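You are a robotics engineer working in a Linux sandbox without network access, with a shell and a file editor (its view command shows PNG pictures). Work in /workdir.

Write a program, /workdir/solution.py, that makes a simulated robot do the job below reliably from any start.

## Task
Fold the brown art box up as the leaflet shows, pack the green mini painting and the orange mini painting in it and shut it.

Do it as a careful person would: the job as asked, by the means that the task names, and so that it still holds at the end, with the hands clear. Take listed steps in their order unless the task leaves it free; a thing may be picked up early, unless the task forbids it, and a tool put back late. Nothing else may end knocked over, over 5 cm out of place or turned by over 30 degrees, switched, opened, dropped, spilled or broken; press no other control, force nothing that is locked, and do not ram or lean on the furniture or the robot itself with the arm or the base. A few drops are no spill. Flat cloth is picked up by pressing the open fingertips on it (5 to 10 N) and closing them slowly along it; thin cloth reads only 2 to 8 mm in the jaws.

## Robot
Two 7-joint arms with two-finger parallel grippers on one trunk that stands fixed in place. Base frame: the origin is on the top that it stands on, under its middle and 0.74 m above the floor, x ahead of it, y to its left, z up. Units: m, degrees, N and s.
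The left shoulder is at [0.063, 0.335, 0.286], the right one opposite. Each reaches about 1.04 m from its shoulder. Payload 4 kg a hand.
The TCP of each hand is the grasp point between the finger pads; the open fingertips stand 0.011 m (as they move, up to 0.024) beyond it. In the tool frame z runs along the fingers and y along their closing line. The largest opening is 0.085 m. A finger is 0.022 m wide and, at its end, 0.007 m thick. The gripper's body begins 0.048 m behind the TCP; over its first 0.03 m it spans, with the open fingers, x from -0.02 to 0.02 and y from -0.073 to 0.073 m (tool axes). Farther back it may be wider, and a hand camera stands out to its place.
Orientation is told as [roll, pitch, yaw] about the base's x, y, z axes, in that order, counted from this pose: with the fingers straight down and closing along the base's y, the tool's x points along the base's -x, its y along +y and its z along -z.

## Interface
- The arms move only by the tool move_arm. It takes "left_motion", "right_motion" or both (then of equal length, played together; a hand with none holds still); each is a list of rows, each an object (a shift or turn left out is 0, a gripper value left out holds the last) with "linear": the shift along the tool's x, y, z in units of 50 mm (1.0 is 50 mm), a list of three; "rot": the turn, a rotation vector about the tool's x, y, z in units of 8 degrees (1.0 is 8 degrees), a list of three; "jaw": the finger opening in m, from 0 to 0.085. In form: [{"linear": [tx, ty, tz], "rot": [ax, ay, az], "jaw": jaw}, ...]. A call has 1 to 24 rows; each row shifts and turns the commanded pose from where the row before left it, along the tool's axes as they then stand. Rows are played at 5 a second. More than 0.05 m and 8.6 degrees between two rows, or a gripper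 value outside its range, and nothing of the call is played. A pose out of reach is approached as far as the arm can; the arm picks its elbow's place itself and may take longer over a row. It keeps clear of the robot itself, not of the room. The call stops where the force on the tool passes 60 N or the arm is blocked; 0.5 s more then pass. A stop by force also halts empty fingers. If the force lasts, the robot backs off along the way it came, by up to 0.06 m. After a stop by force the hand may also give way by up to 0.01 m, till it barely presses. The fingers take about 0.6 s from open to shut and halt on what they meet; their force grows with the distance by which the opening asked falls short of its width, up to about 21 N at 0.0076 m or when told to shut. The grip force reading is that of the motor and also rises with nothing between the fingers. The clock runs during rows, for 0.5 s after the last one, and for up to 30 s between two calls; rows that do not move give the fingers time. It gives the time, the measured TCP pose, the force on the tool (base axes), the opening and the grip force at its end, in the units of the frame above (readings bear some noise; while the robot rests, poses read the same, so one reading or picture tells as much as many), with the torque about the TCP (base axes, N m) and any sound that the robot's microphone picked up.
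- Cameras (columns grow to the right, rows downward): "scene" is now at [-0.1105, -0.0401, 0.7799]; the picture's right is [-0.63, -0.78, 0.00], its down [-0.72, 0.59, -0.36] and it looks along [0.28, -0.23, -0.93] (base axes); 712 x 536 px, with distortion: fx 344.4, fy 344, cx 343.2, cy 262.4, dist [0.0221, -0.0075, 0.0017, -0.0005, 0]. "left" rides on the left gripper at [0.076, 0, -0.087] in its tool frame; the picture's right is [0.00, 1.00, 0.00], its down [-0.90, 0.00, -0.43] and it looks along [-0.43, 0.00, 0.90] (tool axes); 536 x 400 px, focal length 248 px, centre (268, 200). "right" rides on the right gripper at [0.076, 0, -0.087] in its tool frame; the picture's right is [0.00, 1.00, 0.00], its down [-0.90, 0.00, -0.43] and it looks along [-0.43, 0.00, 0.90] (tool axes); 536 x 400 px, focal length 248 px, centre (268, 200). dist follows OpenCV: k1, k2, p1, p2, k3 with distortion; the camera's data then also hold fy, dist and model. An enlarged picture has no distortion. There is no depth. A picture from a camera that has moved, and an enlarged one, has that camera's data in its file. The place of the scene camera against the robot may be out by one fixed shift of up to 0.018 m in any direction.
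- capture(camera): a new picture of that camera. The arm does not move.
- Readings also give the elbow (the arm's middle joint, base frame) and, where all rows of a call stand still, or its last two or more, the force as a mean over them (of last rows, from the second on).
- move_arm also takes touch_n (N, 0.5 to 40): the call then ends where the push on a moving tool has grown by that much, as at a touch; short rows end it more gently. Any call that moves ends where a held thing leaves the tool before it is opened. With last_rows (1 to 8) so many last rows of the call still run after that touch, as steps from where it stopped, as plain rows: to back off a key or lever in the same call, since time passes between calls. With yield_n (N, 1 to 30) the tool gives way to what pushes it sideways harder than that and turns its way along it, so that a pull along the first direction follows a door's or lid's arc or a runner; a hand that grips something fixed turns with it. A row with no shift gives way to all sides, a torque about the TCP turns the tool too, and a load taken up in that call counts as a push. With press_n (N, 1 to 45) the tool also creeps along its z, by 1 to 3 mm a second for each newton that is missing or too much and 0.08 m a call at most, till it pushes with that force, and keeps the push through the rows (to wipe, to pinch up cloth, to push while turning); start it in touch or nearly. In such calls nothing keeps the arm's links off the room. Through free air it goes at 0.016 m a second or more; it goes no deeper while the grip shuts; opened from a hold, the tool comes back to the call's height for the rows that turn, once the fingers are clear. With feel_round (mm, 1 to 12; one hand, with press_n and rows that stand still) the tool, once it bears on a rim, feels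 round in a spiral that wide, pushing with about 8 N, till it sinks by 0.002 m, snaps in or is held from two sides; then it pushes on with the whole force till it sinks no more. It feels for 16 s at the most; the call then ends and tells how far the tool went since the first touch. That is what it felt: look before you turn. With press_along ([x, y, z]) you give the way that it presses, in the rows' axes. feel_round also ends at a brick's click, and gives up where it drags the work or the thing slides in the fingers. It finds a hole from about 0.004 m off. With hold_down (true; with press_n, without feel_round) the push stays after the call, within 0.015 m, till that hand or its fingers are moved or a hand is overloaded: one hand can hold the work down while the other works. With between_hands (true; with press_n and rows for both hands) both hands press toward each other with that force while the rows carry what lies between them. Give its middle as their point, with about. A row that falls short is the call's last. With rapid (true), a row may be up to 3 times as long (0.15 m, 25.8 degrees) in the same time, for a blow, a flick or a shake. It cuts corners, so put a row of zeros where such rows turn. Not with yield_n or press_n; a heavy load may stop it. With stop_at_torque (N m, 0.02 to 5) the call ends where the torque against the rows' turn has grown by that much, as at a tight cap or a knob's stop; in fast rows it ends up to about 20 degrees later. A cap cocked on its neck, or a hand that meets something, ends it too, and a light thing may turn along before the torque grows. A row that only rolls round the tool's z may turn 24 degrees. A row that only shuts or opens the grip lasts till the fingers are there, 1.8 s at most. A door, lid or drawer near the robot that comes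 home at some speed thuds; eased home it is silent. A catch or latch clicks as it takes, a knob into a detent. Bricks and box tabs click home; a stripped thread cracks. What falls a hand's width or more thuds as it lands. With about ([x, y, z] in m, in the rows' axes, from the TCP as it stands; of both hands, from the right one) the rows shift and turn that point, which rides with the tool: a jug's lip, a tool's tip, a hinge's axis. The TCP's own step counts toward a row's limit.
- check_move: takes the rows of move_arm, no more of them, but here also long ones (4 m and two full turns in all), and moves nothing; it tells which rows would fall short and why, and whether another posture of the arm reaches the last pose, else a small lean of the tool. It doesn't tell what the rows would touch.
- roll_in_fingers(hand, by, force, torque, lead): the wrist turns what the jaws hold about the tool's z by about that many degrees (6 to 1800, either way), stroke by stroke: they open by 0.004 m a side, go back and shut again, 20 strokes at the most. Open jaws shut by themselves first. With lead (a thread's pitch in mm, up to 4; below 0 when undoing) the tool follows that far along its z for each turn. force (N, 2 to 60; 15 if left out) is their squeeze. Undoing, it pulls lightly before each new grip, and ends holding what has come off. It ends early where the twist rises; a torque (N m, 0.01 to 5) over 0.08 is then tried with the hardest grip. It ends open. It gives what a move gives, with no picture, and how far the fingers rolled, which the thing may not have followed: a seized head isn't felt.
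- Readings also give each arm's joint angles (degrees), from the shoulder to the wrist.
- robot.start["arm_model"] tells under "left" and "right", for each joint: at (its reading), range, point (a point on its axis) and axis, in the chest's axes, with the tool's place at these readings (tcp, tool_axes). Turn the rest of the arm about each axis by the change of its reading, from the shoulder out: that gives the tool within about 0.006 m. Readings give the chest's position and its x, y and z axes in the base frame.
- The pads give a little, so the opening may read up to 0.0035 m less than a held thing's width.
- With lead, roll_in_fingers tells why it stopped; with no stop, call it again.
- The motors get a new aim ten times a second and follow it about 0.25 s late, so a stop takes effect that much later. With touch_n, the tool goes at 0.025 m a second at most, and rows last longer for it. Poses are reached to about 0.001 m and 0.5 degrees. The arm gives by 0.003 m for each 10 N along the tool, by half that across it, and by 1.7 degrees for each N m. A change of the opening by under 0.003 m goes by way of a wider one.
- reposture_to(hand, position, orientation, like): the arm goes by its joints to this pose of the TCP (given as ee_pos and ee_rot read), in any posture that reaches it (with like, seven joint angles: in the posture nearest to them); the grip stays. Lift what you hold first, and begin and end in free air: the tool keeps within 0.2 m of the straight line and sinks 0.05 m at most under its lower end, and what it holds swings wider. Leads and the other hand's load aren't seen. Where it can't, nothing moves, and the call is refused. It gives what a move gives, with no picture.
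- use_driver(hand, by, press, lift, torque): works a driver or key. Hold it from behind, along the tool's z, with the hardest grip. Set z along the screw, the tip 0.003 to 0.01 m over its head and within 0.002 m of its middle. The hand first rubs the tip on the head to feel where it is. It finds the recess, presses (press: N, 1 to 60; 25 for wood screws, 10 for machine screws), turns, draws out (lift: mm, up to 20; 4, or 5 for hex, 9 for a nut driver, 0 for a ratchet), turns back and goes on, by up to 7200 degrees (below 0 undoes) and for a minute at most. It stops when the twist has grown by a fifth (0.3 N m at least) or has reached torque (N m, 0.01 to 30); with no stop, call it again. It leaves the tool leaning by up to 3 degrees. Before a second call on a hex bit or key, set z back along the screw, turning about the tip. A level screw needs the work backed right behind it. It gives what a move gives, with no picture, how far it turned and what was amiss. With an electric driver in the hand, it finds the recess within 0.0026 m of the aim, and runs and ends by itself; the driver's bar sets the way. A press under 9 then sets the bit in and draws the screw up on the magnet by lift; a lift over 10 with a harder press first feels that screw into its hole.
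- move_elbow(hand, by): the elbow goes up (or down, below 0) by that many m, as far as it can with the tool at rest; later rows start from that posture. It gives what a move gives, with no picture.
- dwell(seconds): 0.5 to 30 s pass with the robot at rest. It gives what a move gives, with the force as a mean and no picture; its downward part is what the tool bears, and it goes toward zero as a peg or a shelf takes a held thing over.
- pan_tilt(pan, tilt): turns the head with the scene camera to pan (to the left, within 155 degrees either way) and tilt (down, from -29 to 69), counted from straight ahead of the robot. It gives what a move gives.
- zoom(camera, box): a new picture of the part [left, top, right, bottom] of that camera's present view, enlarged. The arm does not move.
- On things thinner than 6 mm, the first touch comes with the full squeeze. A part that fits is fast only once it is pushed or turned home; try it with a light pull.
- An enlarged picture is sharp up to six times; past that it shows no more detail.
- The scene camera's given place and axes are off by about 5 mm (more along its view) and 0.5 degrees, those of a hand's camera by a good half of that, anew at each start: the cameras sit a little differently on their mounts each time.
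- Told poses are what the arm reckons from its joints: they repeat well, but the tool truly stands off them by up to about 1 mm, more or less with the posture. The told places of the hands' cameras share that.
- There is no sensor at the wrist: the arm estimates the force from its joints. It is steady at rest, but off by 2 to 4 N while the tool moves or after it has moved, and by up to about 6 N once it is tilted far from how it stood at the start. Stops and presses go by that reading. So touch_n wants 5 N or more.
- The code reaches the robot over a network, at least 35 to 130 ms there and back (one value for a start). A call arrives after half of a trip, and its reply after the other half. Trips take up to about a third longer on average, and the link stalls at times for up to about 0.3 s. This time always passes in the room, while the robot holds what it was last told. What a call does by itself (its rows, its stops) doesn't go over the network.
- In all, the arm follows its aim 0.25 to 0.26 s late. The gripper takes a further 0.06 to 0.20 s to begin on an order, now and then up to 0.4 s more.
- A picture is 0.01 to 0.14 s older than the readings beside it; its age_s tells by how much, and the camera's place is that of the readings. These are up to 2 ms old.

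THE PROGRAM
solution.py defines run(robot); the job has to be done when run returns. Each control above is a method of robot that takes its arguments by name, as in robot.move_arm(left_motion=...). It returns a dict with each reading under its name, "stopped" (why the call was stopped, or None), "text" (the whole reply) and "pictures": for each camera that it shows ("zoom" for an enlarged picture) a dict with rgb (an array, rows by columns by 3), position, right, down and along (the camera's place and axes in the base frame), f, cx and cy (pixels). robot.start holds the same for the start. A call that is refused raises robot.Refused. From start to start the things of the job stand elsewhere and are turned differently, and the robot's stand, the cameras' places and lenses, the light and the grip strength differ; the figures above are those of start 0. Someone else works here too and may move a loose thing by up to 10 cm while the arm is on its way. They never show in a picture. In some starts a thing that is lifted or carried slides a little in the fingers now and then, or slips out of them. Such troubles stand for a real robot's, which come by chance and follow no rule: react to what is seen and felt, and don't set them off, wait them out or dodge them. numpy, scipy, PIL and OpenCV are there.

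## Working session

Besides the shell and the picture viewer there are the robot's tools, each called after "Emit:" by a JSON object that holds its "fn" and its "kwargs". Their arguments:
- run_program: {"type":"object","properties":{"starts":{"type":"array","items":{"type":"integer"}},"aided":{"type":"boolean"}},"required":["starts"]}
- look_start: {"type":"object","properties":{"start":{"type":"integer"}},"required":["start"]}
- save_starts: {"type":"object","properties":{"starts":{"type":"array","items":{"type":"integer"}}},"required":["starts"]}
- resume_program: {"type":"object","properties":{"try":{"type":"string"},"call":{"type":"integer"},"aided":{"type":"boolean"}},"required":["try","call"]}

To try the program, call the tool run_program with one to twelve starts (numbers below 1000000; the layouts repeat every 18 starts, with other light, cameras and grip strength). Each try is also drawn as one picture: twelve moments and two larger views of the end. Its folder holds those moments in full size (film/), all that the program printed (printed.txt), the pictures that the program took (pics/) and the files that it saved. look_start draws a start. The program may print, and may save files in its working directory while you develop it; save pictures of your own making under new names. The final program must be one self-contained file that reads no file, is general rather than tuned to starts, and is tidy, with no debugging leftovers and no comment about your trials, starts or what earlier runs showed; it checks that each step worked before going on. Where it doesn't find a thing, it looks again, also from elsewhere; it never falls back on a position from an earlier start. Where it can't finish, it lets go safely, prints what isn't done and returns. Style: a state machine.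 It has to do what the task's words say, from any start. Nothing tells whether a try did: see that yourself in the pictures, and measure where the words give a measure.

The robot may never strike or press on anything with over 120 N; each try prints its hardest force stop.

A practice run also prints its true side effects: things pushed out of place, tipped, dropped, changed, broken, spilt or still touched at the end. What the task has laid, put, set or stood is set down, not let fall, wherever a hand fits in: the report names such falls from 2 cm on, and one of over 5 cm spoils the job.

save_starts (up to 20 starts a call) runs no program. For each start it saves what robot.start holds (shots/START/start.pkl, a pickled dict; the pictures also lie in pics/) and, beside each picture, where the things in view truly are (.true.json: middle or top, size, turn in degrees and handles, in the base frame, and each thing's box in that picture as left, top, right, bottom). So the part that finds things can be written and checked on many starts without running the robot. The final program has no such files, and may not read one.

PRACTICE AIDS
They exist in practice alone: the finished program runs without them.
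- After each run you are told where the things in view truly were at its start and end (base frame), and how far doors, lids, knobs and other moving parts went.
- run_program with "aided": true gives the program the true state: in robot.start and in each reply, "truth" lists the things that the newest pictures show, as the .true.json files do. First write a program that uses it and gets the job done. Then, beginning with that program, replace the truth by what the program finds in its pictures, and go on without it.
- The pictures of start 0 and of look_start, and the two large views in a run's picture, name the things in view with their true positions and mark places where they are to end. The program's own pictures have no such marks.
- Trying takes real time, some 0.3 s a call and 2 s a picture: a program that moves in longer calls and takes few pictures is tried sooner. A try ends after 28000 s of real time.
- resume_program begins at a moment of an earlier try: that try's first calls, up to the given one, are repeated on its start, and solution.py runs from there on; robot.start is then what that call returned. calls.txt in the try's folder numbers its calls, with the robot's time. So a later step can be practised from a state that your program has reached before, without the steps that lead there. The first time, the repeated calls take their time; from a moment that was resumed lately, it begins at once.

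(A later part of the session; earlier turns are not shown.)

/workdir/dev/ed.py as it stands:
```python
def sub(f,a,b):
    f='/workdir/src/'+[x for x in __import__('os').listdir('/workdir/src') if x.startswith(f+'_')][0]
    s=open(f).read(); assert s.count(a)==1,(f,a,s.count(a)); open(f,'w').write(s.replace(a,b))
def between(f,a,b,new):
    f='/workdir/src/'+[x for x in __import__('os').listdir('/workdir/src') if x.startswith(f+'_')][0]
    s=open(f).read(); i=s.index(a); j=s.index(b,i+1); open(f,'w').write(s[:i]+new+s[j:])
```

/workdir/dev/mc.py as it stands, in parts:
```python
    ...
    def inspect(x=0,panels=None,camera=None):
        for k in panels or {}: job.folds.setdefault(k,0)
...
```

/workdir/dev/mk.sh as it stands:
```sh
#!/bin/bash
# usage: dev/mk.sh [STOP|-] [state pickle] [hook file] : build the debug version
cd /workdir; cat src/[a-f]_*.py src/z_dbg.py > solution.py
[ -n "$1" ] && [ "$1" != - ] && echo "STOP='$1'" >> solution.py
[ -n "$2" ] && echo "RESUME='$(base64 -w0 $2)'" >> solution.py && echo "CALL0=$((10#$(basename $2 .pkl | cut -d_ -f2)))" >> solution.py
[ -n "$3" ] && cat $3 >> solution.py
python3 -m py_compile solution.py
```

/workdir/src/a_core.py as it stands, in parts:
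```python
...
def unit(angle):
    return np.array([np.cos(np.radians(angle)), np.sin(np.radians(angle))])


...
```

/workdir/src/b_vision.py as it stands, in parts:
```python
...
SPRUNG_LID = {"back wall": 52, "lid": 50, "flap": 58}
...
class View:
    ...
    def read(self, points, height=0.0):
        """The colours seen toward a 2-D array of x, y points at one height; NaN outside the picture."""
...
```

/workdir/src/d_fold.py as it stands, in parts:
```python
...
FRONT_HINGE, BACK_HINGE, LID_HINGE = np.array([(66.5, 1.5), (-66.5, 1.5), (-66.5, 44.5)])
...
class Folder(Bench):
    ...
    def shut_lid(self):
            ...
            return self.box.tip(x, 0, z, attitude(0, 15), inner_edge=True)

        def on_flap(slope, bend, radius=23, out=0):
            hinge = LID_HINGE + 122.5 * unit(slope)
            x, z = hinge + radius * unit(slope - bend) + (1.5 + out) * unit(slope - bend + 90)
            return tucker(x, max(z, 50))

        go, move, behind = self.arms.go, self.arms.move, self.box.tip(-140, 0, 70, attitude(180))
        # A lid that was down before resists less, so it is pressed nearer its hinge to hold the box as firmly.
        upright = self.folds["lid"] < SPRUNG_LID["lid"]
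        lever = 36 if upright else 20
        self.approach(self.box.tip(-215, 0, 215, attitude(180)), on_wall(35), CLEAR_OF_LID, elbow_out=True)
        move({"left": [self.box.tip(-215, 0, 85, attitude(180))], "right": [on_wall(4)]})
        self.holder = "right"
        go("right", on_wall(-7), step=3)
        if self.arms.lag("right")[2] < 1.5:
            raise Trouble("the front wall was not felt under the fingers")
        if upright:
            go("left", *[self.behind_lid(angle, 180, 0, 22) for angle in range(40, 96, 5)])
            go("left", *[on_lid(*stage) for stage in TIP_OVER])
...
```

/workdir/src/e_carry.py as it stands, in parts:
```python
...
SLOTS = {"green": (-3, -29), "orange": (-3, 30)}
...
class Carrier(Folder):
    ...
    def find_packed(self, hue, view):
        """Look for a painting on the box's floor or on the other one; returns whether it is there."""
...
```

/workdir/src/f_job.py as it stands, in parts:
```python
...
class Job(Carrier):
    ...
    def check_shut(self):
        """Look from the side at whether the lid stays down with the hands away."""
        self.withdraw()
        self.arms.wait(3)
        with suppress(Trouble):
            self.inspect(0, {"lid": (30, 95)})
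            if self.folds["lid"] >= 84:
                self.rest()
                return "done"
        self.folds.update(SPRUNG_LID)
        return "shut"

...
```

```bash
cd /workdir && cat runs/057_start39/log.txt | cut -c1-260 | sed 's/fw=89 iw=95//; s/g(.*//'
```

```text
shut call 359 t 713
   saw 320.2,-109.1,-0.0 | true bw=52  rbe=89 rlw=89 rs=89 l=48 lf=45 lbe=88 llw=92 ls=89 wt=84 box 320,-111,0 t0 
     @ 368 shut_lid:986 l [-217.7   -0.4  109.6] F[-0.1 -1.2  2.1] w0.0 r [87.5 -0.3 66.3] F[-1.7  1.3 -0.8] w0.0 bw=52  rbe=89 rlw=89 rs=89 l=48 lf=45 lbe=88 llw=92 ls=89 wt=84 box 320,-111,0 t0 
     @ 370 shut_lid:988 l [-217.4    0.2  109.4] F[ 0.3 -0.3  2.5] w0.0 r [88.7 -0.2 59.3] F[-0.5  0.   8.9] w0.0 bw=52  rbe=89 rlw=89 rs=89 l=48 lf=45 lbe=88 llw=92 ls=89 wt=84 box 320,-111,0 t0 
     @ 372 shut_lid:995 l [-65.4  -0.   82.4] F[-0.7 -1.6  2.8] w0.0 r [88.7 -0.2 59.2] F[-0.3  0.4  8.6] w0.0 bw=82  rbe=89 rlw=89 rs=89 l=65 lf=48 lbe=89 llw=92 ls=89 wt=84 box 320,-111,0 t0 
     @ 374 shut_lid:998 l [-65.7   0.1  82.6] F[-1.1 -1.2  1.7] w0.0 r [113.2  -0.3 130.7] F[-1.6  2.5 -0.1] w0.0 bw=81  rbe=89 rlw=89 rs=89 l=64 lf=48 lbe=89 llw=92 ls=89 wt=84 box 320,-111,0 t0 
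     @ 376 shut_lid:999 l [-62.2  -0.2  79.4] F[-0.8  0.5  4. ] w0.0 r [113.   -0.3 130.3] F[-1.7  2.2  0.1] w0.0 bw=84  rbe=89 rlw=89 rs=89 l=70 lf=48 lbe=89 llw=91 ls=89 wt=84 box 320,-111,0 t0 
     @ 378 shut_lid:1000 l [-62.1  -0.3  79.3] F[-0.7  0.5  3.7] w0.0 r [ 79.9  -0.1 111.1] F[-1.1  0.6 -0.6] w0.0 bw=84  rbe=89 rlw=89 rs=89 l=71 lf=48 lbe=89 llw=91 ls=89 wt=84 box 320,-111,0 t0 
     @ 380 shut_lid:1001 l [-63.6  -0.1  79.2] F[-1.6  0.7  4.1] w0.0 r [ 67.3   0.  101. ] F[0.8 1.7 1.5] w0.0 bw=84  rbe=89 rlw=89 rs=89 l=71 lf=84 lbe=89 llw=91 ls=89 wt=84 box 319,-111,0 t0 
     @ 382 shut_lid:1003 l [-61.7  -0.3  75.8] F[-2.8  1.   9.4] w0.0 r [75.8  0.  71.3] F[1.1 1.5 2.6] w0.0 bw=85  rbe=89 rlw=89 rs=89 l=78 lf=85 lbe=89 llw=90 ls=89 wt=84 box 318,-111,0 t0 
     @ 384 shut_lid:1005 l [-60.3   0.1  73.4] F[-1.7 -1.6  5. ] w0.0 r [ 98.5  -0.2 100.5] F[-2.1  0.4 -0.1] w0.0 bw=86  rbe=89 rlw=89 rs=89 l=84 lf=57 lbe=89 llw=90 ls=89 wt=84 box 318,-111,0 t0 
     @ 386 shut_lid:1006 l [-58.6  -0.5  71.8] F[-0.7  1.3  9.8] w0.0 r [ 98.3  -0.1 100.1] F[-1.3 -0.4 -0.2] w0.0 bw=88  rbe=89 rlw=89 rs=89 l=86 lf=44 lbe=89 llw=90 ls=89 wt=84 box 318,-111,0 t0 
     @ 388 shut_lid:1011 l [-58.8  -0.6  71.2] F[-0.2  0.1  8.7] w0.0 r [63.   0.2 76.6] F[-1.8  2.   3. ] w0.0 bw=88  rbe=89 rlw=89 rs=89 l=88 lf=29 lbe=89 llw=90 ls=89 wt=84 box 318,-111,0 t0 
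     @ 390 shut_lid:1012 l [-59.1  -0.6  70.8] F[ 0.2 -0.8  8.1] w0.0 r [62.9  0.4 73.7] F[-4.8  0.  23.9] w0.0 bw=87  rbe=89 rlw=89 rs=89 l=90 lf=17 lbe=89 llw=90 ls=89 wt=84 box 318,-111,0 t0 
     @ 392 wait:159 l [-58.3  -0.6  70.5] F[ 0.5 -0.9  7.5] w0.0 r [63.8  0.4 73.7] F[-3.  -0.3 21.9] w0.0 bw=88  rbe=89 rlw=89 rs=89 l=89 lf=17 lbe=90 llw=90 ls=89 wt=84 box 318,-111,0 t0 
     @ 394 shut_lid:1014 l [-59.5   0.4 100.3] F[ 0.1 -0.3  0.7] w0.0 r [ 63.   -0.1 101.1] F[-0.7  0.9 -1.1] w0.0 bw=85  rbe=89 rlw=89 rs=89 l=78 lf=34 lbe=89 llw=90 ls=89 wt=84 box 318,-112,0 t0 
check_shut call 394 t 763
   saw 318.6,-109.8,-0.0 lid=87 | true bw=52  rbe=88 rlw=89 rs=89 l=53 lf=36 lbe=88 llw=90 ls=89 wt=84 box 318,-111,0 t0 
end t 782
```

```bash
cd /workdir && ls runs/057_start39/pics | tail -4; cat src/b_vision.py
```

```text
444_scene.json
444_scene.png
449_right.json
449_right.png
# ---------------------------------------------------------------- the box as a model

CARD = 3.0
PAINTING = np.array([76.0, 51.0, 16.0])


def band(x0, x1, half0, half1=None):
    return [(x0, -half0), (x1, -(half1 or half0)), (x1, half1 or half0), (x0, half0)]


def list_panels():
    """name: (parent, a point of its crease, the way it lies from the crease, its outline when flat)."""
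    panels = {
        "floor": (None, (0, 0), 0, band(-66.5, 66.5, 76.5)),
        "front wall": ("floor", (66.5, 0), 0, band(66.5, 109.7, 77)),
        "wall top": ("front wall", (109.7, 0), 0, band(109.7, 116.4, 74)),
        "inner wall": ("wall top", (116.4, 0), 0, band(116.4, 157, 72)),
        "back wall": ("floor", (-66.5, 0), 180, band(-66.5, -109.5, 77)),
        "lid": ("back wall", (-109.5, 0), 180, band(-109.5, -232, 72.5)),
        "flap": ("lid", (-232, 0), 180, band(-232, -268, 67, 55.5)),
    }
    halves = {
        "side": ("floor", (0, 76.5), 90, [(-63.3, 76.5), (63.3, 76.5), (63.3, 119.5), (-63.3, 119.5)]),
        "front ear": ("{} side", (63.3, 0), 0, [(63.3, 80), (118.5, 80), (118.5, 108), (99, 117.3), (63.3, 117.3)]),
        "back ear": ("{} side", (-63.3, 0), 180,
                     [(-63.3, 80), (-114, 80), (-114, 108), (-94, 117.3), (-63.3, 117.3)]),
        "tab": ("inner wall", (157, 0), 0, [(157, 25), (160.2, 25), (160.2, 59), (157, 59)]),
        "wing": ("lid", (0, 72.3), 90, [(-116.5, 72.3), (-119.7, 81.2), (-130.8, 93.4), (-154.7, 107),
                                        (-213.5, 107), (-226.5, 72.3)]),
    }
    for (hand, side), (name, (parent, crease, way, outline)) in product(SIDE.items(), halves.items()):
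        panels[f"{hand} {name}"] = (parent.format(hand), np.multiply(crease, (1, side)), way * side,
                                    np.multiply(outline, (1, side)))
    return panels


PANELS = list_panels()
# The folds of the box once it stands ready to be packed.
OPEN_BOX = {"front wall": 89, "wall top": 83, "inner wall": 96, "back wall": 44, "lid": 3, "flap": 58,
            **{f"{hand} {name}": 89 for hand in SIDE for name in ("side", "front ear", "back ear", "wing")}}
# Its folds after a lid that was bent down has sprung open again.
SPRUNG_LID = {"back wall": 52, "lid": 50, "flap": 58}


def lineage(name):
    """A panel and all those between it and the floor."""
    return {name} | lineage(PANELS[name][0]) if name else set()


def slabs(folds):
    """The corners of every panel in the box frame, for the fold angles given by name."""
    placed, corners = {None: (np.eye(3), np.zeros(3))}, {}
    for name, (parent, crease, way, outline) in PANELS.items():
        R, t = placed[parent]
        pivot, bend = np.r_[crease, CARD / 2], turn(folds.get(name, 0) * np.r_[unit(way - 90), 0])
        R, t = placed[name] = R @ bend, t + R @ (pivot - bend @ pivot)
        corners[name] = np.array([(x, y, z) for z in (0, CARD) for x, y in outline]) @ R.T + t
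    return corners


# ---------------------------------------------------------------- pictures

MOUNT_ERROR = {"scene": np.repeat([12, 0.5], 3), "left": np.repeat([3, 0.3], 3), "right": np.repeat([3, 0.3], 3)}


class Grid:
    """Square cells on the table, rows along the frame's x and columns along its y."""

    def __init__(self, frame, xs, ys, cell):
        self.frame, self.cell, self.corner = frame, cell, np.array([xs[0], ys[0]], float)
        self.xs, self.ys = (np.arange(a, b + cell / 2, cell) for a, b in (xs, ys))
        self.points = frame.to_base(np.stack(np.meshgrid(self.xs, self.ys, indexing="ij"), -1))

    def index(self, points):
        return (self.frame.to_local(points) - self.corner) / self.cell

    def paint(self, shapes):
        """Which cells lie in the convex hulls of the given sets of points."""
        mask = np.zeros(self.points.shape[:2], np.uint8)
        for shape in shapes:
            hull = cv2.convexHull(np.round(16 * self.index(shape)[:, ::-1]).astype(np.int32))
            cv2.fillConvexPoly(mask, hull, 1, shift=4)
        return mask

    def look_up(self, image, points):
        i = np.clip(np.round(self.index(points)).astype(int), 0, np.array(image.shape[:2]) - 1)
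        return image[i[..., 0], i[..., 1]]


class View:
    """A picture whose colours are logarithms of their share of the table's white."""

    def __init__(self, camera, shot, mounts):
        self.camera, self.shot, self.mounts = camera, shot, mounts
        colour = np.log(np.asarray(shot["rgb"], np.float32) + 6)
        low, high = np.percentile(colour[..., 2], [80, 96])
        self.colour = colour - np.median(colour[(colour[..., 2] >= low) & (colour[..., 2] <= high)], axis=0)

    def place(self, mount=None):
        """The camera's true place and axes, given how it sits on its mount."""
        mount = self.mounts[self.camera] if mount is None else mount
        axes = np.array([self.shot[key] for key in ("right", "down", "along")], float).T
        return 1000 * np.asarray(self.shot["position"], float) + axes @ mount[:3], axes @ turn(mount[3:])

    def rays(self, points, height=0.0):
        eye, axes = self.place()
        return (np.concatenate([points, np.full(points.shape[:-1] + (1,), height)], -1) - eye) @ axes

    def read(self, points, height=0.0):
        """The colours seen toward a 2-D array of x, y points at one height; NaN outside the picture."""
        rays, shot = self.rays(points, height), self.shot
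        x, y = np.moveaxis(rays[..., :2] / np.maximum(rays[..., 2:], 1e-3), -1, 0)
        r2 = np.minimum(x * x + y * y, 3)
        k1, k2, p1, p2, k3 = shot.get("dist", np.zeros(5))
        k = 1 + r2 * (k1 + r2 * (k2 + r2 * k3))
        u = shot["cx"] - 0.5 + shot["f"] * (x * k + 2 * p1 * x * y + p2 * (r2 + 2 * x * x))
        v = shot["cy"] - 0.5 + shot.get("fy", shot["f"]) * (y * k + 2 * p2 * x * y + p1 * (r2 + 2 * y * y))
        u, v = (np.clip(w, -9, 9999).astype(np.float32) for w in (u, v))
        return cv2.remap(self.colour, u, v, cv2.INTER_LINEAR, borderValue=(np.nan,) * 3)

    def shadow(self, points, mount=None):
        """Where points appear on the table's plane."""
        eye = self.place(mount)[0]
        return eye[:2] + (points - eye)[:, :2] * eye[2] / np.maximum(eye[2] - points[:, 2:], 20)


def tint(colour):
    return colour[..., 0] - colour[..., 2]


def ramp(value, zero, one):
    return np.clip((value - zero) / (one - zero), 0, 1)


def card_likeness(colour):
    """+1 on brown card, -1 off it, 0 where the picture does not tell."""
    t, yellow = tint(colour), colour[..., 1] - colour[..., 2]
    like = ramp(t, 0.25, 0.42) * ramp(t, 1.25, 1.0) * ramp(yellow / np.maximum(t, 0.1), 0.3, 0.45)
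    return np.nan_to_num((2 * like - 1) * ramp(colour[..., 0], -1.7, -1.3))


# ---------------------------------------------------------------- finding the box


def silhouette(view, box, folds):
    return [view.shadow(box.to_base(corners)) for corners in slabs(folds).values()]


def search_box(view, guess, folds, span, yaw_span):
    """The coarse pose, within the spans, whose silhouette best matches the card in the picture."""
    cell, ring = 4.0, np.ones((9, 9), np.uint8)
    best = (-np.inf, guess)
    for yaw in np.arange(-yaw_span, yaw_span + 1, 3):
        frame = guess.child(yaw=yaw)
        inside = Grid(frame, (-340, 220), (-180, 180), cell).paint(silhouette(view, frame, folds))
        kernel = 2.0 * inside - cv2.dilate(inside, ring) - 0.7 * cv2.erode(inside, ring)
        grid = Grid(frame, (-340 - span, 220 + span), (-180 - span, 180 + span), cell)
        card = card_likeness(view.read(grid.points)).astype(np.float32)
        score = cv2.matchTemplate(card, kernel.astype(np.float32), cv2.TM_CCORR) / np.abs(kernel).sum()
        at = np.array(np.unravel_index(score.argmax(), score.shape))
        if score.max() > best[0]:
            best = (score.max(), frame.child(*(at * cell - span)))
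    return best[1]


def outline(view, box, folds, skip):
    """Points of the model (box frame) that lie on its silhouette, with their outward directions."""
    points, normals, corners = [], [], slabs(folds)
    shapes = dict(zip(corners, silhouette(view, box, folds)))
    for name, shape in shapes.items():
        hull = cv2.convexHull(shape.astype(np.float32), returnPoints=False).ravel()
        for i, j in zip(hull, np.roll(hull, -1)):
            along = shape[j] - shape[i]
            length = np.linalg.norm(along)
            if length > 9 and name not in skip:
                normal = np.array([along[1], -along[0]]) / length
                normal *= np.sign(normal @ (shape[i] - shape.mean(0)))
                shares = np.linspace(3, length - 3, int(length / 4))[:, None] / length
                points += list(corners[name][i] + shares * (corners[name][j] - corners[name][i]))
                normals += [normal] * len(shares)
    points, normals = np.array(points), np.array(normals)
    grid = Grid(box, (-400, 260), (-230, 230), 1.0)
    mask, seen = grid.paint(shapes.values()), view.shadow(box.to_base(points))
    free = ~np.any([grid.look_up(mask, seen + d * normals) for d in (2, 4, 7)], axis=0)
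    return points[free], normals[free]


def match_outline(view, box, folds, skip, reach):
    """Pairs outline points with the card's edge seen near them; also counts the points in sight."""
    points, normals = outline(view, box, folds, skip)
    seen = view.shadow(box.to_base(points))
    offsets = np.arange(-reach - 3, reach + 3.1, 0.5)
    lines = seen[:, None] + offsets[:, None] * normals[:, None]
    colour = np.mean([view.read(lines + d * normals[:, None, ::-1] * (1, -1)) for d in (-1.3, 0, 1.3)], axis=0)
    in_sight = np.isfinite(colour).all((1, 2)) & (np.nan_to_num(colour[:, -1, 0]) > -1.3)
    profile = np.clip(np.nan_to_num(tint(colour)), 0, 0.48)
    kernel = np.array([[1, 2, 2, 3, 3, 2, 0, -2, -3, -3, -2, -2, -1]], np.float32) / 13
    step = cv2.filter2D(profile, -1, kernel)[:, 6:-6]
    row, i = np.arange(len(step)), (step * (1 - 0.3 * np.abs(offsets[6:-6]) / reach))[:, 1:-1].argmax(1) + 1
    before, peak, after = step[row, i - 1], step[row, i], step[row, i + 1]
    found = offsets[6 + i] + 0.25 * np.clip((after - before) / np.maximum(2 * peak - before - after, 1e-6), -2, 2)
    good = in_sight & (peak > 0.17) & (np.abs(found) < reach - 0.6)
    return points[good], normals[good], view.rays((seen + found[:, None] * normals)[good]), in_sight.sum()


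def fit_box(views, box, folds, skip=(), calibrate=False):
    """Refine the box's pose, and if asked the cameras' mounts, on the silhouette's edges.

    Returns the pose and the share of the outline in sight that agrees with it.
    """
    cameras = sorted({view.camera for view in views}) if calibrate else []
    mounts, start = views[0].mounts, box
    for reach in (10, 5, 3):
        matches = [match_outline(view, box, folds, skip, reach) for view in views]
        if sum(len(match[0]) for match in matches) < 25:
            return box, 0.0

        def misses(x):
            frame, found = Frame(*x[:3]), []
            tried = {**mounts, **dict(zip(cameras, x[3:].reshape(-1, 6)))}
            for view, (points, normals, rays, _) in zip(views, matches):
                eye, axes = view.place(tried[view.camera])
                rays = rays @ axes.T
                edge = eye[:2] - rays[:, :2] * eye[2] / rays[:, 2:]
                found.append(np.sum((view.shadow(frame.to_base(points), tried[view.camera]) - edge) * normals, 1))
            return np.concatenate(found)

        def cost(x):
            miss = misses(x) / (reach / 5)
            priors = [x[3 + 6 * i:9 + 6 * i] / MOUNT_ERROR[camera] for i, camera in enumerate(cameras)]
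            return np.concatenate([0.5 * np.sign(miss) * np.sqrt(np.log1p(miss ** 2)),
                                   (x[:3] - [start.x, start.y, start.yaw]) / 20, *priors])

        x = least_squares(cost, np.concatenate([[box.x, box.y, box.yaw], *[mounts[c] for c in cameras]]),
                          x_scale="jac", max_nfev=25).x
        box = Frame(*x[:3])
        mounts.update(zip(cameras, x[3:].reshape(-1, 6)))
    return box, np.sum(np.abs(misses(x)) < 1.5) / max(sum(match[3] for match in matches), 1)


def fold_angle(view, box, folds, name, angles):
    """The first of the angles at which that panel's silhouette matches the picture about as well as at any."""
    grid = Grid(box, (-400, 260), (-200, 200), 1.0)
    card = card_likeness(view.read(grid.points))
    score = np.array([np.sum(card * grid.paint(silhouette(view, box, {**folds, name: a}))) for a in angles])
    return float(angles[np.argmax(score > score.max() - 6)])


# ---------------------------------------------------------------- finding the paintings and the table

# How each flower differs from its white margin, in red and in blue, each less green.
HUES = {"green": np.array([-0.15, -0.06]), "orange": np.array([0.11, -0.14])}


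def painting_score(colour, hue, cell, yaw):
    """For every cell: how much it looks like the middle of a white canvas with that flower and a rim all round."""
    cells = np.arange(-int(52 / cell), int(52 / cell) + 1) * cell
    local = Frame(yaw=yaw).to_local(np.stack(np.meshgrid(cells, cells, indexing="ij"), -1))
    depths = np.concatenate([PAINTING[:2] / 2 - local, PAINTING[:2] / 2 + local], -1)
    depth, sides = depths.min(-1), [depths.argmin(-1) == side for side in range(4)]
    margin, middle, blur = (depth > 1.5) & (depth < 7), np.linalg.norm(local / (22, 15), axis=-1) < 1, max(2.0, cell)

    def mean(image, weight, less=None):
        kernel = weight / weight.sum() - (0 if less is None else less / less.sum())
        return cv2.filter2D(np.ascontiguousarray(image, np.float32), -1, kernel.astype(np.float32))

    flower = mean(colour[..., [0, 2]] - colour[..., 1:2], middle, margin)
    strength = flower @ HUES[hue] / (HUES[hue] @ HUES[hue])
    off_hue = np.linalg.norm(flower - strength[..., None] * HUES[hue], axis=-1)
    white = ramp(np.ptp(colour, axis=-1), 0.4, 0.2) * ramp(colour[..., 2], -0.9, -0.5)
    clean = np.min([mean(white, margin & side) for side in sides], axis=0)
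    dark = mean(colour.max(-1) < -0.9, depth > 1.5)
    light = np.clip(colour[..., 2], np.median(colour[..., 2]) - 0.5, None)
    inside, outside = (ramp(np.abs(depth - at), blur, 0) for at in (blur, -blur))
    rim = np.mean([np.sqrt(ramp(mean(light, inside * side, outside * side), 0, 0.5)) for side in sides], axis=0)
    return (ramp(strength, 0.2, 0.7) * ramp(strength, 3.2, 2.6) * ramp(off_hue, 0.11, 0.06) * ramp(clean, 0.6, 0.9)
            * ramp(dark, 0.06, 0.01) * rim)


def find_painting(view, hue, grid, height=PAINTING[2]):
    """The painting's pose (x along its long side) if the picture shows the whole of it within the grid."""
    score, pose = 0, None
    for yaws, span, cell in ((range(-90, 90, 10), 0, 0), (range(-90, 90, 4), 76, 2.0), (range(-4, 5), 58, 1.0)):
        grid = Grid(pose, (-span, span), (-span, span), cell) if pose else grid
        colour, score = np.nan_to_num(view.read(grid.points, height), nan=-3), 0
        for yaw in yaws:
            scores = painting_score(colour, hue, grid.cell, yaw)
            at = np.unravel_index(scores.argmax(), scores.shape)
            if scores[at] > score:
                score, pose = scores[at], Frame(*grid.points[at], grid.frame.yaw + yaw)
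        if score < 0.1:
            return None
    return pose if score > 0.58 else None


def table_edges(view):
    """The x of the table's front edge and the y of its right edge."""
    grid = Grid(BASE, (-40, 700), (-1000, 500), 2.0)
    colour = view.read(grid.points)
    light = cv2.GaussianBlur(colour[..., 2], (0, 0), 1)
    top = np.nan_to_num(ramp(np.abs(tint(colour)), 0.2, 0.1) * ramp(light, -0.6, -0.35))
    drop = np.nan_to_num(ramp(light[:-6] - light[6:], 0.1, 0.8)) * top[:-6]
    front = np.argmax(cv2.GaussianBlur(drop.sum(1), (0, 0), 1.5).ravel() * (grid.xs[3:-3] > 250)) + 3
    drop = (np.nan_to_num(ramp(light[:, 6:] - light[:, :-6], 0.1, 0.5)) * top[:, 6:])[:front]
    right = np.argmax(cv2.GaussianBlur(drop.sum(0), (0, 0), 1.5).ravel() * (grid.ys[3:-3] < -250)) + 3
    return grid.xs[front], grid.ys[right]


def clutter(view, grid, known):
    """Cells under coloured things that are larger than a painting and not among the known shapes."""
    colour = np.nan_to_num(view.read(grid.points))
    coloured = (colour.max(-1) - colour.min(-1) > 0.45) & ~cv2.dilate(grid.paint(known), np.ones((9, 9))).astype(bool)
    coloured = cv2.morphologyEx(coloured.astype(np.uint8), cv2.MORPH_OPEN, np.ones((3, 3)))
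    count, labels, stats, _ = cv2.connectedComponentsWithStats(coloured)
    return coloured & (stats[:, cv2.CC_STAT_AREA] * grid.cell ** 2 > 2 * PAINTING[0] * PAINTING[1])[labels]
```

```bash
cd /workdir && dev/mk.sh - runs/055_start39/state_0335.pkl dev/hook_w.py; tail -c 200 solution.py
```

```text
gICAgICAgICAgICAgICAgICAgICAgICAgICAgICAgICAgICAgICAgICAgICAgICAgICAgICAgICAgICAgICAgICAgICAgICAgICAgICAgICAgICAgICAgICAgICAgICAgICAgICCUhpR1Lg=='
CALL0=335
WATCH={'shut_lid':'scene'}
LIMIT['shut']=1
```

Emit:
{"fn": "resume_program", "kwargs": {"try": "055_start39", "call": 335, "aided": true}}

```text
start 39: the program ran to its end; ended at 724 s after 43 calls; force stops 0; side effects: none; picture: runs/058_start39/film.png
truly, at the start (base frame, m): brown art box middle [0.228, -0.137, 0.002], turned 85.0 degrees; green mini painting middle [0.314, -0.329, 0.008], turned -119.0 degrees; brown art box inside top [0.227, -0.137, 0.003], turned 85.0 degrees; orange mini painting middle [0.178, 0.131, 0.008], turned -37.0 degrees; brown art box inner wall middle [0.365, -0.149, 0.002], turned to 0.0 degrees (shut 90.0, open 0.0); brown art box wall top middle [0.341, -0.147, 0.002], turned to -0.0 degrees (shut 90.0, open 0.0); brown art box right front ear middle [0.327, -0.047, 0.002], turned to -0.0 degrees (shut 90.0, open 0.0); brown art box front wall middle [0.316, -0.145, 0.002], turned to -0.0 degrees (shut 90.0, open 0.0); brown art box left front ear middle [0.309, -0.243, 0.002], turned to -0.0 degrees (shut 90.0, open 0.0); brown art box right side middle [0.237, -0.039, 0.002], turned to 0.0 degrees (shut 90.0, open 0.0)
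truly, at the end (base frame, m): brown art box inside top [0.313, -0.111, 0.003], turned 90.0 degrees; yellow t-shirt middle [0.244, 0.363, 0.022], its own corners (two of the hem, then the upper outer ends) [[0.294, 0.386, 0.003], [0.24, 0.357, 0.002], [0.212, 0.425, 0.001], [0.288, 0.248, 0.002]], the middle of its top edge [0.199, 0.328, 0.002], 22% lying open
truly, parts that move: brown art box inner wall turns from 90 (shut) to 0 (open) degrees: 0 at the start, 0 to 110 on the way, 95 at the end; brown art box wall top turns from 90 (shut) to 0 (open) degrees: -0 at the start, -0 to 99 on the way, 84 at the end; brown art box right front ear turns from 90 (shut) to 0 (open) degrees: -0 at the start, -37.6 to 156.6 on the way, 89.5 at the end; brown art box front wall turns from 90 (shut) to 0 (open) degrees: -0 at the start, -0 to 90.9 on the way, 89.3 at the end; brown art box left front ear turns from 90 (shut) to 0 (open) degrees: -0 at the start, -50.2 to 149.9 on the way, 89.5 at the end; brown art box right side turns from 90 (shut) to 0 (open) degrees: 0 at the start, 0 to 148.9 on the way, 89 at the end; brown art box left side turns from 90 (shut) to 0 (open) degrees: 0 at the start, 0 to 152.1 on the way, 89 at the end; brown art box back wall turns from 90 (shut) to 0 (open) degrees: -0 at the start, -0.2 to 90.6 on the way, 89 at the end
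The box is folded, packed and shut.
```

```bash
cd /workdir; cat runs/058_start39/log.txt | cut -c1-260 | sed 's/fw=89 iw=95//; s/g(.*//'; ls runs/058_start39/pics | tail -2; python3 -c "
from PIL import Image
import glob
a=Image.open('runs/057_start39/pics/449_right.png'); b=Image.open(sorted(glob.glob('runs/058_start39/pics/*right.png'))[-1])
c=Image.new('RGB',(1072,400)); c.paste(a,(0,0)); c.paste(b,(536,0)); c.save('/tmp/cmp.png')"
```

```text
shut call 335 t 658
   saw 314.8,-108.7,-0.1 | true  rfe=90 rlw=89 rs=89 lf=57 lbe=89 lfe=90 llw=92 ls=89 wt=84 box 314,-110,0 t0 
     @ 343 shut_lid:986 l [-217.6    0.4  109.2] F[-0.7 -0.1  1.5] w0.0 r [86.6 -0.  66.9] F[-2.   0.7  0.7] w0.0 bw=41  rbe=92 rlw=89 rs=89 lf=57 lbe=89 llw=92 ls=89 wt=84 box 314,-110,0 t0 
     @ 345 shut_lid:988 l [-217.8    0.6  109. ] F[-0.8 -2.3  2.1] w0.0 r [87.8  0.4 59.6] F[-1.5 -0.1  8.3] w0.0 bw=41  rbe=92 rlw=89 rs=89 lf=57 lbe=89 llw=92 ls=89 wt=84 box 314,-110,0 t0 
     @ 347 shut_lid:992 l [-67.1   0.4 169.2] F[-1.5 -1.   0.5] w0.0 r [87.9  0.4 59.5] F[-1.4 -0.5  8.1] w0.0 bw=90  rbe=92 rlw=89 rs=89 l=6 lf=57 lbe=90 llw=92 ls=89 wt=84 box 314,-110,0 t0 
     @ 349 shut_lid:993 l [-53.2   0.3  93.8] F[-0.5 -0.4  4.9] w0.0 r [88.   0.5 59.4] F[ 0.5 -0.6  7.1] w0.0 bw=91  rbe=92 rlw=89 rs=89 l=46 lf=57 lbe=90 llw=92 ls=89 wt=84 box 314,-110,0 t0 
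     @ 351 shut_lid:998 l [-53.2   0.3  93.6] F[-0.8 -1.1  4.4] w0.0 r [112.7   0.1 130.5] F[-1.1  1.3  0.1] w0.0 bw=91  rbe=92 rlw=89 rs=89 l=46 lf=57 lbe=90 llw=92 ls=89 wt=84 box 314,-110,0 t0 
     @ 353 shut_lid:999 l [-48.1   0.3  87.1] F[-1.4 -0.4  4.5] w0.0 r [112.6   0.1 130.1] F[-1.3  1.4  0.1] w0.0 bw=91  rbe=92 rlw=89 rs=89 l=60 lf=57 lbe=90 llw=92 ls=89 wt=84 box 314,-110,0 t0 
     @ 355 shut_lid:1000 l [-48.    0.4  86.8] F[-0.7 -0.8  3.8] w0.0 r [ 79.6  -0.4 111.6] F[-0.7  1.1  1.2] w0.0 bw=90  rbe=92 rlw=89 rs=89 l=60 lf=64 lbe=90 llw=92 ls=89 wt=84 box 314,-110,0 t0 
     @ 357 shut_lid:1001 l [-48.9   0.6  86.6] F[-2.7 -0.1  2.3] w0.0 r [ 66.7  -0.2 100.6] F[ 1.1  1.4 -0.2] w0.0 bw=90  rbe=92 rlw=89 rs=89 l=61 lf=99 lbe=90 llw=92 ls=89 wt=84 box 314,-110,0 t0 
     @ 359 shut_lid:1003 l [-44.3   0.5  77.7] F[-1.6  0.   5.8] w0.0 r [75.5 -0.4 70.7] F[-0.7  1.5 -0.6] w0.0 bw=91  rbe=92 rlw=89 rs=89 l=77 lf=97 lbe=90 llw=92 ls=89 wt=84 box 314,-110,0 t0 
     @ 361 shut_lid:1005 l [-44.2   0.4  77.6] F[-1.5  0.   5.1] w0.0 r [ 97.6  -0.1 100.9] F[-1.4  0.6 -0.7] w0.0 bw=91  rbe=92 rlw=89 rs=89 l=77 lf=97 lbe=90 llw=92 ls=89 wt=84 box 314,-110,0 t0 
     @ 363 shut_lid:1006 l [-43.2   0.3  69.7] F[0. 0. 7.] w0.0 r [ 97.6  -0.  101. ] F[-1.2  0.5 -1.3] w0.0 bw=90  rbe=92 rlw=89 rs=89 l=90 lf=90 lbe=90 llw=92 ls=89 wt=84 box 314,-111,0 t0 
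     @ 365 shut_lid:1011 l [-43.1   0.2  69.6] F[ 0.2 -0.3  7.3] w0.0 r [62.4  0.1 75.9] F[-1.1  0.9 -0.1] w0.0 bw=90  rbe=92 rlw=89 rs=89 l=90 lf=90 lbe=90 llw=92 ls=89 wt=84 box 314,-111,0 t0 
     @ 367 shut_lid:1012 l [-43.1   0.1  69.6] F[ 0.3 -0.4  6.8] w0.0 r [62.6  0.1 71.1] F[-3.7 -1.3 17.7] w0.0 bw=90  rbe=92 rlw=89 rs=89 l=90 lf=90 lbe=90 llw=92 ls=89 wt=84 box 314,-111,0 t0 
     @ 369 wait:159 l [-43.    0.1  69.5] F[ 0.1 -0.4  7.2] w0.0 r [62.8  0.2 71.1] F[-3.2 -1.2 17.7] w0.0 bw=90  rbe=92 rlw=89 rs=89 l=90 lf=90 lbe=90 llw=92 ls=89 wt=84 box 314,-111,0 t0 
     @ 371 shut_lid:1014 l [-44.2   0.2 100.6] F[-1.2 -0.4  0.5] w0.0 r [ 62.9   0.4 101.2] F[-1.6  1.4 -0.7] w0.0 bw=89  rbe=91 rlw=89 rs=89 l=91 lf=89 lbe=89 llw=92 ls=89 wt=84 box 314,-111,0 t0 
check_shut call 371 t 706
   saw 315.3,-109.2,0.1 lid=87 | true bw=89  rlw=89 rs=89 l=91 lf=89 ls=89 wt=84
end t 724
424_right.json
424_right.png
```

View /tmp/cmp.png

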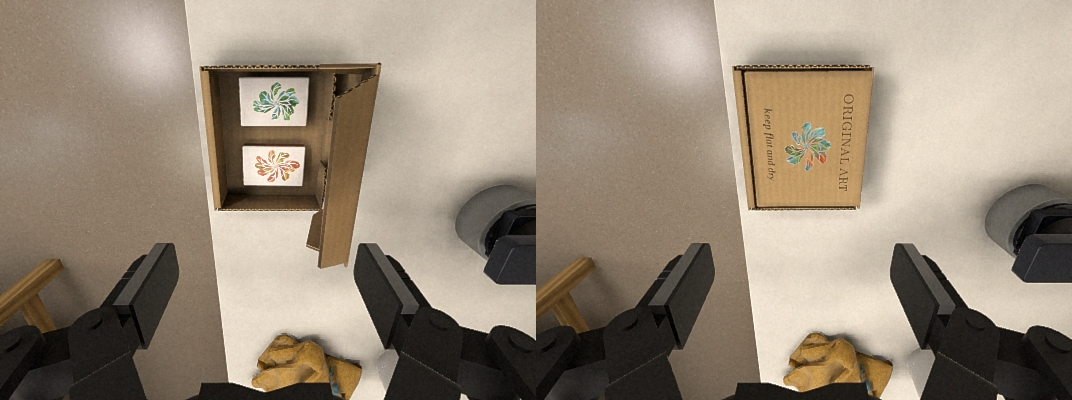

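```bash
cd /workdir && cat src/e_carry.py
```

```text
# ---------------------------------------------------------------- carrying the paintings

# A grip closes across the painting once that is turned by `turn`, and leans along it.
Grip = namedtuple("Grip", "hand turn camera lean")
PACKING_GRIPS = [Grip(hand, by, camera, lean) for lean, camera, by, hand
                 in product((0, 15, 30), (0, 180), (0, 180), SIDE)]
PARKING_GRIPS = PACKING_GRIPS + [Grip(hand, by, camera, lean) for lean, by, camera, hand
                                 in product((0, 15, 30, 40), (0, 180, 90, 270), (0, 180), SIDE)
                                 if lean > 30 or by % 180]
LOW_CARRY, HIGH_CARRY = 19.0, 51.0
TRAY = [((-68, -78), (68, 78))]
SLOTS = {"green": (-3, -29), "orange": (-3, 30)}
AGAINST_WALL = -40.5
FINGER_BACK = 13.0      # how thick a finger is at the height of a painting's face


def room_gap(room, points):
    """The least distance of points from a room, which is a list of (frame, rectangles)."""
    return min(gap(frame.to_local(points), blocks) for frame, blocks in room)


def grip_size(grip):
    """The painting's size along and across the closing line."""
    return PAINTING[:2] if grip.turn % 180 else PAINTING[1::-1]


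def grip_pose(grip, painting, rise=0.0, jaw=85):
    R = attitude(grip.camera, grip.lean)
    z = 3 + abs(R[2, 0]) * FINGER_HALF + rise
    return painting.child(yaw=grip.turn).tip(0, 0, z, R, grip_size(grip)[0])._replace(jaw=jaw)


class Carrier(Folder):
    """Chooses grips and moves the paintings, low over the table."""

    def handy(self, hand, pose):
        """A quick guess at whether the arm can take that pose."""
        wrist = pose.p - WRIST * pose.R[:, 2] - np.r_[SHOULDER[hand], 286]
        return 255 < np.linalg.norm(wrist) < 715 and abs(self.arms.polar(hand, pose)[3]) < 160

    def free_grips(self, grips, painting, obstacles):
        near = min(SIDE, key=lambda hand: np.linalg.norm(painting.origin[:2] - SHOULDER[hand]))
        for grip in sorted(grips, key=lambda grip: grip.hand != near):
            poses = [grip_pose(grip, painting, rise) for rise in (0, 45, 90)]
            if all(self.handy(grip.hand, pose) and hand_gap(pose, obstacles) > 5 for pose in poses):
                yield grip

    def carry_way(self, grip, painting, goal, obstacles, tray):
        """The way from over the painting to over the goal, rising for the tray's walls; None if it is not clear."""
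        start, end = (grip_pose(grip, frame, LOW_CARRY, 0) for frame in (painting, goal))
        held, half = grip_pose(grip, Frame(yaw=-grip.turn)), grip_size(grip)[::-1] / 2
        way = []
        for pose in [start] + self.arms.fill(start, self.arms.route(grip.hand, end, 0, start), 20, 8):
            if tray:
                nearness = ramp(gap(tray.to_local(pose.p[None, :2]), TRAY), 100, 65)
                pose = raised(pose, (HIGH_CARRY - LOW_CARRY) * nearness)
            near = obstacles[np.abs(obstacles - pose.p).max(1) < 260]
            if (not self.handy(grip.hand, pose) or hand_gap(pose._replace(jaw=2 * half[1]), near) < 4
                    or gap((near - pose.p) @ pose.R @ held.R.T + held.p, [((*-half, 0), (*half, PAINTING[2]))]) < 2):
                return None
            way.append(pose)
        return way

    def can_carry(self, grip, painting, goal, obstacles, tray):
        return (self.carry_way(grip, painting, goal, obstacles, tray)
                and self.arms.can_reach(grip.hand, grip_pose(grip, painting), grip_pose(grip, goal), height=170))

    def plan_packing(self, hue, painting, box, place):
        """A grip that takes a painting from there to a place in the open box, and its pose there; or None."""
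        obstacles = self.obstacles(hue, box, OPEN_BOX)
        for grip in self.free_grips(PACKING_GRIPS, painting, obstacles):
            slot = box.child(*place, -grip.turn)
            if self.can_carry(grip, painting, slot, obstacles, box):
                return grip, slot
        return None

    def plan_parking(self, hue, room):
        """A grip and the nearest free spot outside the room from which the painting can later be packed; or None."""
        painting, obstacles = self.paintings[hue], self.obstacles(hue, self.box, self.folds)
        grips = list(self.free_grips(PARKING_GRIPS, painting, obstacles))
        cells = Grid(BASE, (110, self.front_edge - 55), (self.right_edge + 48, 350), 20).points.reshape(-1, 2)
        cells = [cell for cell in cells if grips and room_gap(room, cell[None]) > 40
                 and np.linalg.norm(obstacles[:, :2] - cell, axis=1).min() > 60]
        spots = sorted(product(cells, (0, -45, 45, -90, 90)),
                       key=lambda spot: np.linalg.norm(spot[0] - painting.origin[:2]) + 0.3 * abs(spot[1])
                       + 1.5 * max(0, 220 - spot[0][0]))
        spots = (Frame(*cell, painting.yaw + by) for cell, by in spots)
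        for spot in (spot for spot in spots if room_gap(room, painting_points(spot)) > 20):
            for grip in self.free_grips(grips, spot, obstacles):
                if self.carry_way(grip, painting, spot, obstacles, self.tray()):
                    if not self.plan_packing(hue, spot, self.sites["pack"], SLOTS[hue]):
                        break
                    if self.can_carry(grip, painting, spot, obstacles, self.tray()):
                        return grip, spot
        return None

    def tray(self):
        """The box's pose if its walls stand."""
        return self.box if self.folds.get("left side", 0) > 20 else None

    def hover(self, hue, grip):
        """Look at the painting from just over it; returns whether it still lies where the plan has it."""
        meant = self.paintings[hue]
        over = {grip.hand: grip_pose(grip, meant, 95)}
        self.arms.travel(170, **over)
        seen = find_painting(self.look(grip.hand), hue, Grid(meant, (-170, 170), (-170, 170), 2.0))
        if not seen:
            self.rest()
            seen = self.find_loose(hue)
            self.rest()
            self.arms.travel(170, **over)
        self.paintings[hue] = Frame(seen.x, seen.y, meant.yaw + wrap(seen.yaw - meant.yaw, 180))
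        return self.paintings[hue].near(meant, 15, 10)

    def check_hold(self, hue, grip):
        if abs(self.arms.opening(grip.hand) - grip_size(grip)[0] + 0.5) > 3.5:
            raise Trouble(f"the {hue} painting is not between the fingers")

    def lower_load(self, grip, place, floor):
        """Lower the held painting till it touches; returns whether that was at the height of the floor."""
        self.arms.go(grip.hand, grip_pose(grip, place, floor + 15, 0), step=15, touch_n=7)
        if self.arms.aim[grip.hand].p[2] < grip_pose(grip, place, floor + 16).p[2]:
            self.arms.go(grip.hand, grip_pose(grip, place, floor - 6, 0), step=2, touch_n=6)
        return self.arms.pose(grip.hand).p[2] < grip_pose(grip, place, floor + 9).p[2]

    def carry(self, hue, grip, goal, floor=0.0):
        """Pick the painting up and set it down at the goal, or back again if something is in the way there."""
        hand, painting, arms = grip.hand, self.paintings[hue], self.arms
        way = self.carry_way(grip, painting, goal, self.obstacles(hue, self.box, self.folds), self.tray())
        if not way:
            raise Trouble(f"the way of the {hue} painting is not clear")
        arms.go(hand, grip_pose(grip, painting, 16))
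        if arms.go(hand, grip_pose(grip, painting), step=5, touch_n=9):
            raise Trouble(f"a finger met something at the {hue} painting")
        arms.go(hand, grip_pose(grip, painting, jaw=0))
        self.check_hold(hue, grip)
        arms.carrying = hand
        arms.go(hand, *way, step=20)
        self.check_hold(hue, grip)
        arrived = self.lower_load(grip, goal, floor)
        if not arrived:
            arms.go(hand, *way[::-1], step=20)
            self.lower_load(grip, painting, 0)
        self.paintings[hue] = goal if arrived else painting
        arms.carrying = None
        loose = arms.aim[hand]._replace(jaw=grip_size(grip)[0] + 7)
        arms.go(hand, loose)
        arms.go(hand, raised(loose, 20), step=8)
        arms.go(hand, raised(loose, 70))
        if not arrived:
            raise Trouble(f"something lies where the {hue} painting should go")

    def in_box(self, painting):
        return np.all(np.abs(self.box.to_local(painting_points(painting))) < (68, 80))

    def find_packed(self, hue, view):
        """Look for a painting on the box's floor or on the other one; returns whether it is there."""
        for layers in (1, 2):
            seen = find_painting(view, hue, Grid(self.box, (-80, 80), (-90, 90), 2.0), CARD + layers * PAINTING[2])
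            if seen and self.in_box(seen):
                self.paintings[hue] = seen
                return True
        return False

    def nudge(self, x, y):
        """Push the painting at x, y toward the right wall with shut fingers, to leave room for the second."""
        def finger(at, height):
            return self.box.tip(x, at + PAINTING[1] / 2 + FINGER_BACK, CARD + 3 + height, attitude(0))

        self.arms.travel(100, right=finger(y + 10, 55))
        if not self.arms.go("right", finger(y + 10, 0), step=10, touch_n=9):
            self.arms.go("right", finger(AGAINST_WALL, 0), step=3)
            self.arms.go("right", finger(y + 4, 0), step=25)
        self.arms.go("right", raised(self.arms.aim["right"], 70), step=25)
```

```bash
cd /workdir && python3 - <<'E'
exec(open('/workdir/dev/ed.py').read())
sub('d','''        # A lid that was down before resists less, so it is pressed nearer its hinge to hold the box as firmly.
        upright = self.folds["lid"] < SPRUNG_LID["lid"]
        lever = 36 if upright else 20
''','''        # A lid that was down before is limp: it must be pressed nearer its hinge, and the back wall lags behind.
        upright = self.folds["lid"] < SPRUNG_LID["lid"]
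        lever, slack = (36, 0) if upright else (20, 6)
''')
sub('d','''            hinge = LID_HINGE + 122.5 * unit(slope)
''','''            hinge = LID_HINGE + 122.5 * unit(slope) - (slack, 0)
''')
sub('f','''        """Look from the side at whether the lid stays down with the hands away."""''','''        """Look from the side at whether the lid stays down, and hides the paintings, with the hands away."""''')
sub('f','''            self.inspect(0, {"lid": (30, 95)})
            if self.folds["lid"] >= 84:
''','''            view = self.inspect(0, {"lid": (30, 95)})
            if self.folds["lid"] >= 84 and not any(self.find_packed(hue, view) for hue in SLOTS):
''')
E
dev/mk.sh - runs/055_start39/state_0359.pkl dev/hook_w.py
```

```text
(no output)
```

Emit:
{"fn": "resume_program", "kwargs": {"try": "055_start39", "call": 359, "aided": true}}

```text
start 39: the program ran to its end; ended at 783 s after 43 calls; force stops 0; side effects: none; picture: runs/059_start39/film.png
truly, at the start (base frame, m): brown art box middle [0.228, -0.137, 0.002], turned 85.0 degrees; green mini painting middle [0.314, -0.329, 0.008], turned -119.0 degrees; brown art box inside top [0.227, -0.137, 0.003], turned 85.0 degrees; orange mini painting middle [0.178, 0.131, 0.008], turned -37.0 degrees; brown art box inner wall middle [0.365, -0.149, 0.002], turned to 0.0 degrees (shut 90.0, open 0.0); brown art box wall top middle [0.341, -0.147, 0.002], turned to -0.0 degrees (shut 90.0, open 0.0); brown art box right front ear middle [0.327, -0.047, 0.002], turned to -0.0 degrees (shut 90.0, open 0.0); brown art box front wall middle [0.316, -0.145, 0.002], turned to -0.0 degrees (shut 90.0, open 0.0); brown art box left front ear middle [0.309, -0.243, 0.002], turned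 to -0.0 degrees (shut 90.0, open 0.0); brown art box right side middle [0.237, -0.039, 0.002], turned to 0.0 degrees (shut 90.0, open 0.0)
truly, at the end (base frame, m): brown art box inside top [0.314, -0.111, 0.003], turned 90.0 degrees; yellow t-shirt middle [0.244, 0.363, 0.022], its own corners (two of the hem, then the upper outer ends) [[0.294, 0.386, 0.003], [0.24, 0.357, 0.002], [0.212, 0.425, 0.001], [0.288, 0.248, 0.002]], the middle of its top edge [0.199, 0.328, 0.002], 22% lying open
truly, parts that move: brown art box inner wall turns from 90 (shut) to 0 (open) degrees: 0 at the start, 0 to 95 on the way, 94.9 at the end; brown art box wall top turns from 90 (shut) to 0 (open) degrees: -0 at the start, -0 to 84.1 on the way, 84.1 at the end; brown art box right front ear turns from 90 (shut) to 0 (open) degrees: -0 at the start, -0 to -0 on the way, -0 at the end; brown art box front wall turns from 90 (shut) to 0 (open) degrees: -0 at the start, -0 to 89.3 on the way, 89.3 at the end; brown art box left front ear turns from 90 (shut) to 0 (open) degrees: -0 at the start, -0 to -0 on the way, -0 at the end; brown art box right side turns from 90 (shut) to 0 (open) degrees: 0 at the start, 0 to 88.9 on the way, 88.9 at the end; brown art box left lid wing turns from 90 (shut) to 0 (open) degrees: 89.2 at the start, 88.4 to 89.2 on the way, 88.4 at the end; brown art box lid flap turns from 90 (shut) to 0 (open) degrees: 45.4 at the start, 45.4 to 97.6 on the way, 87.4 at the end
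The box is folded, packed and shut.
```

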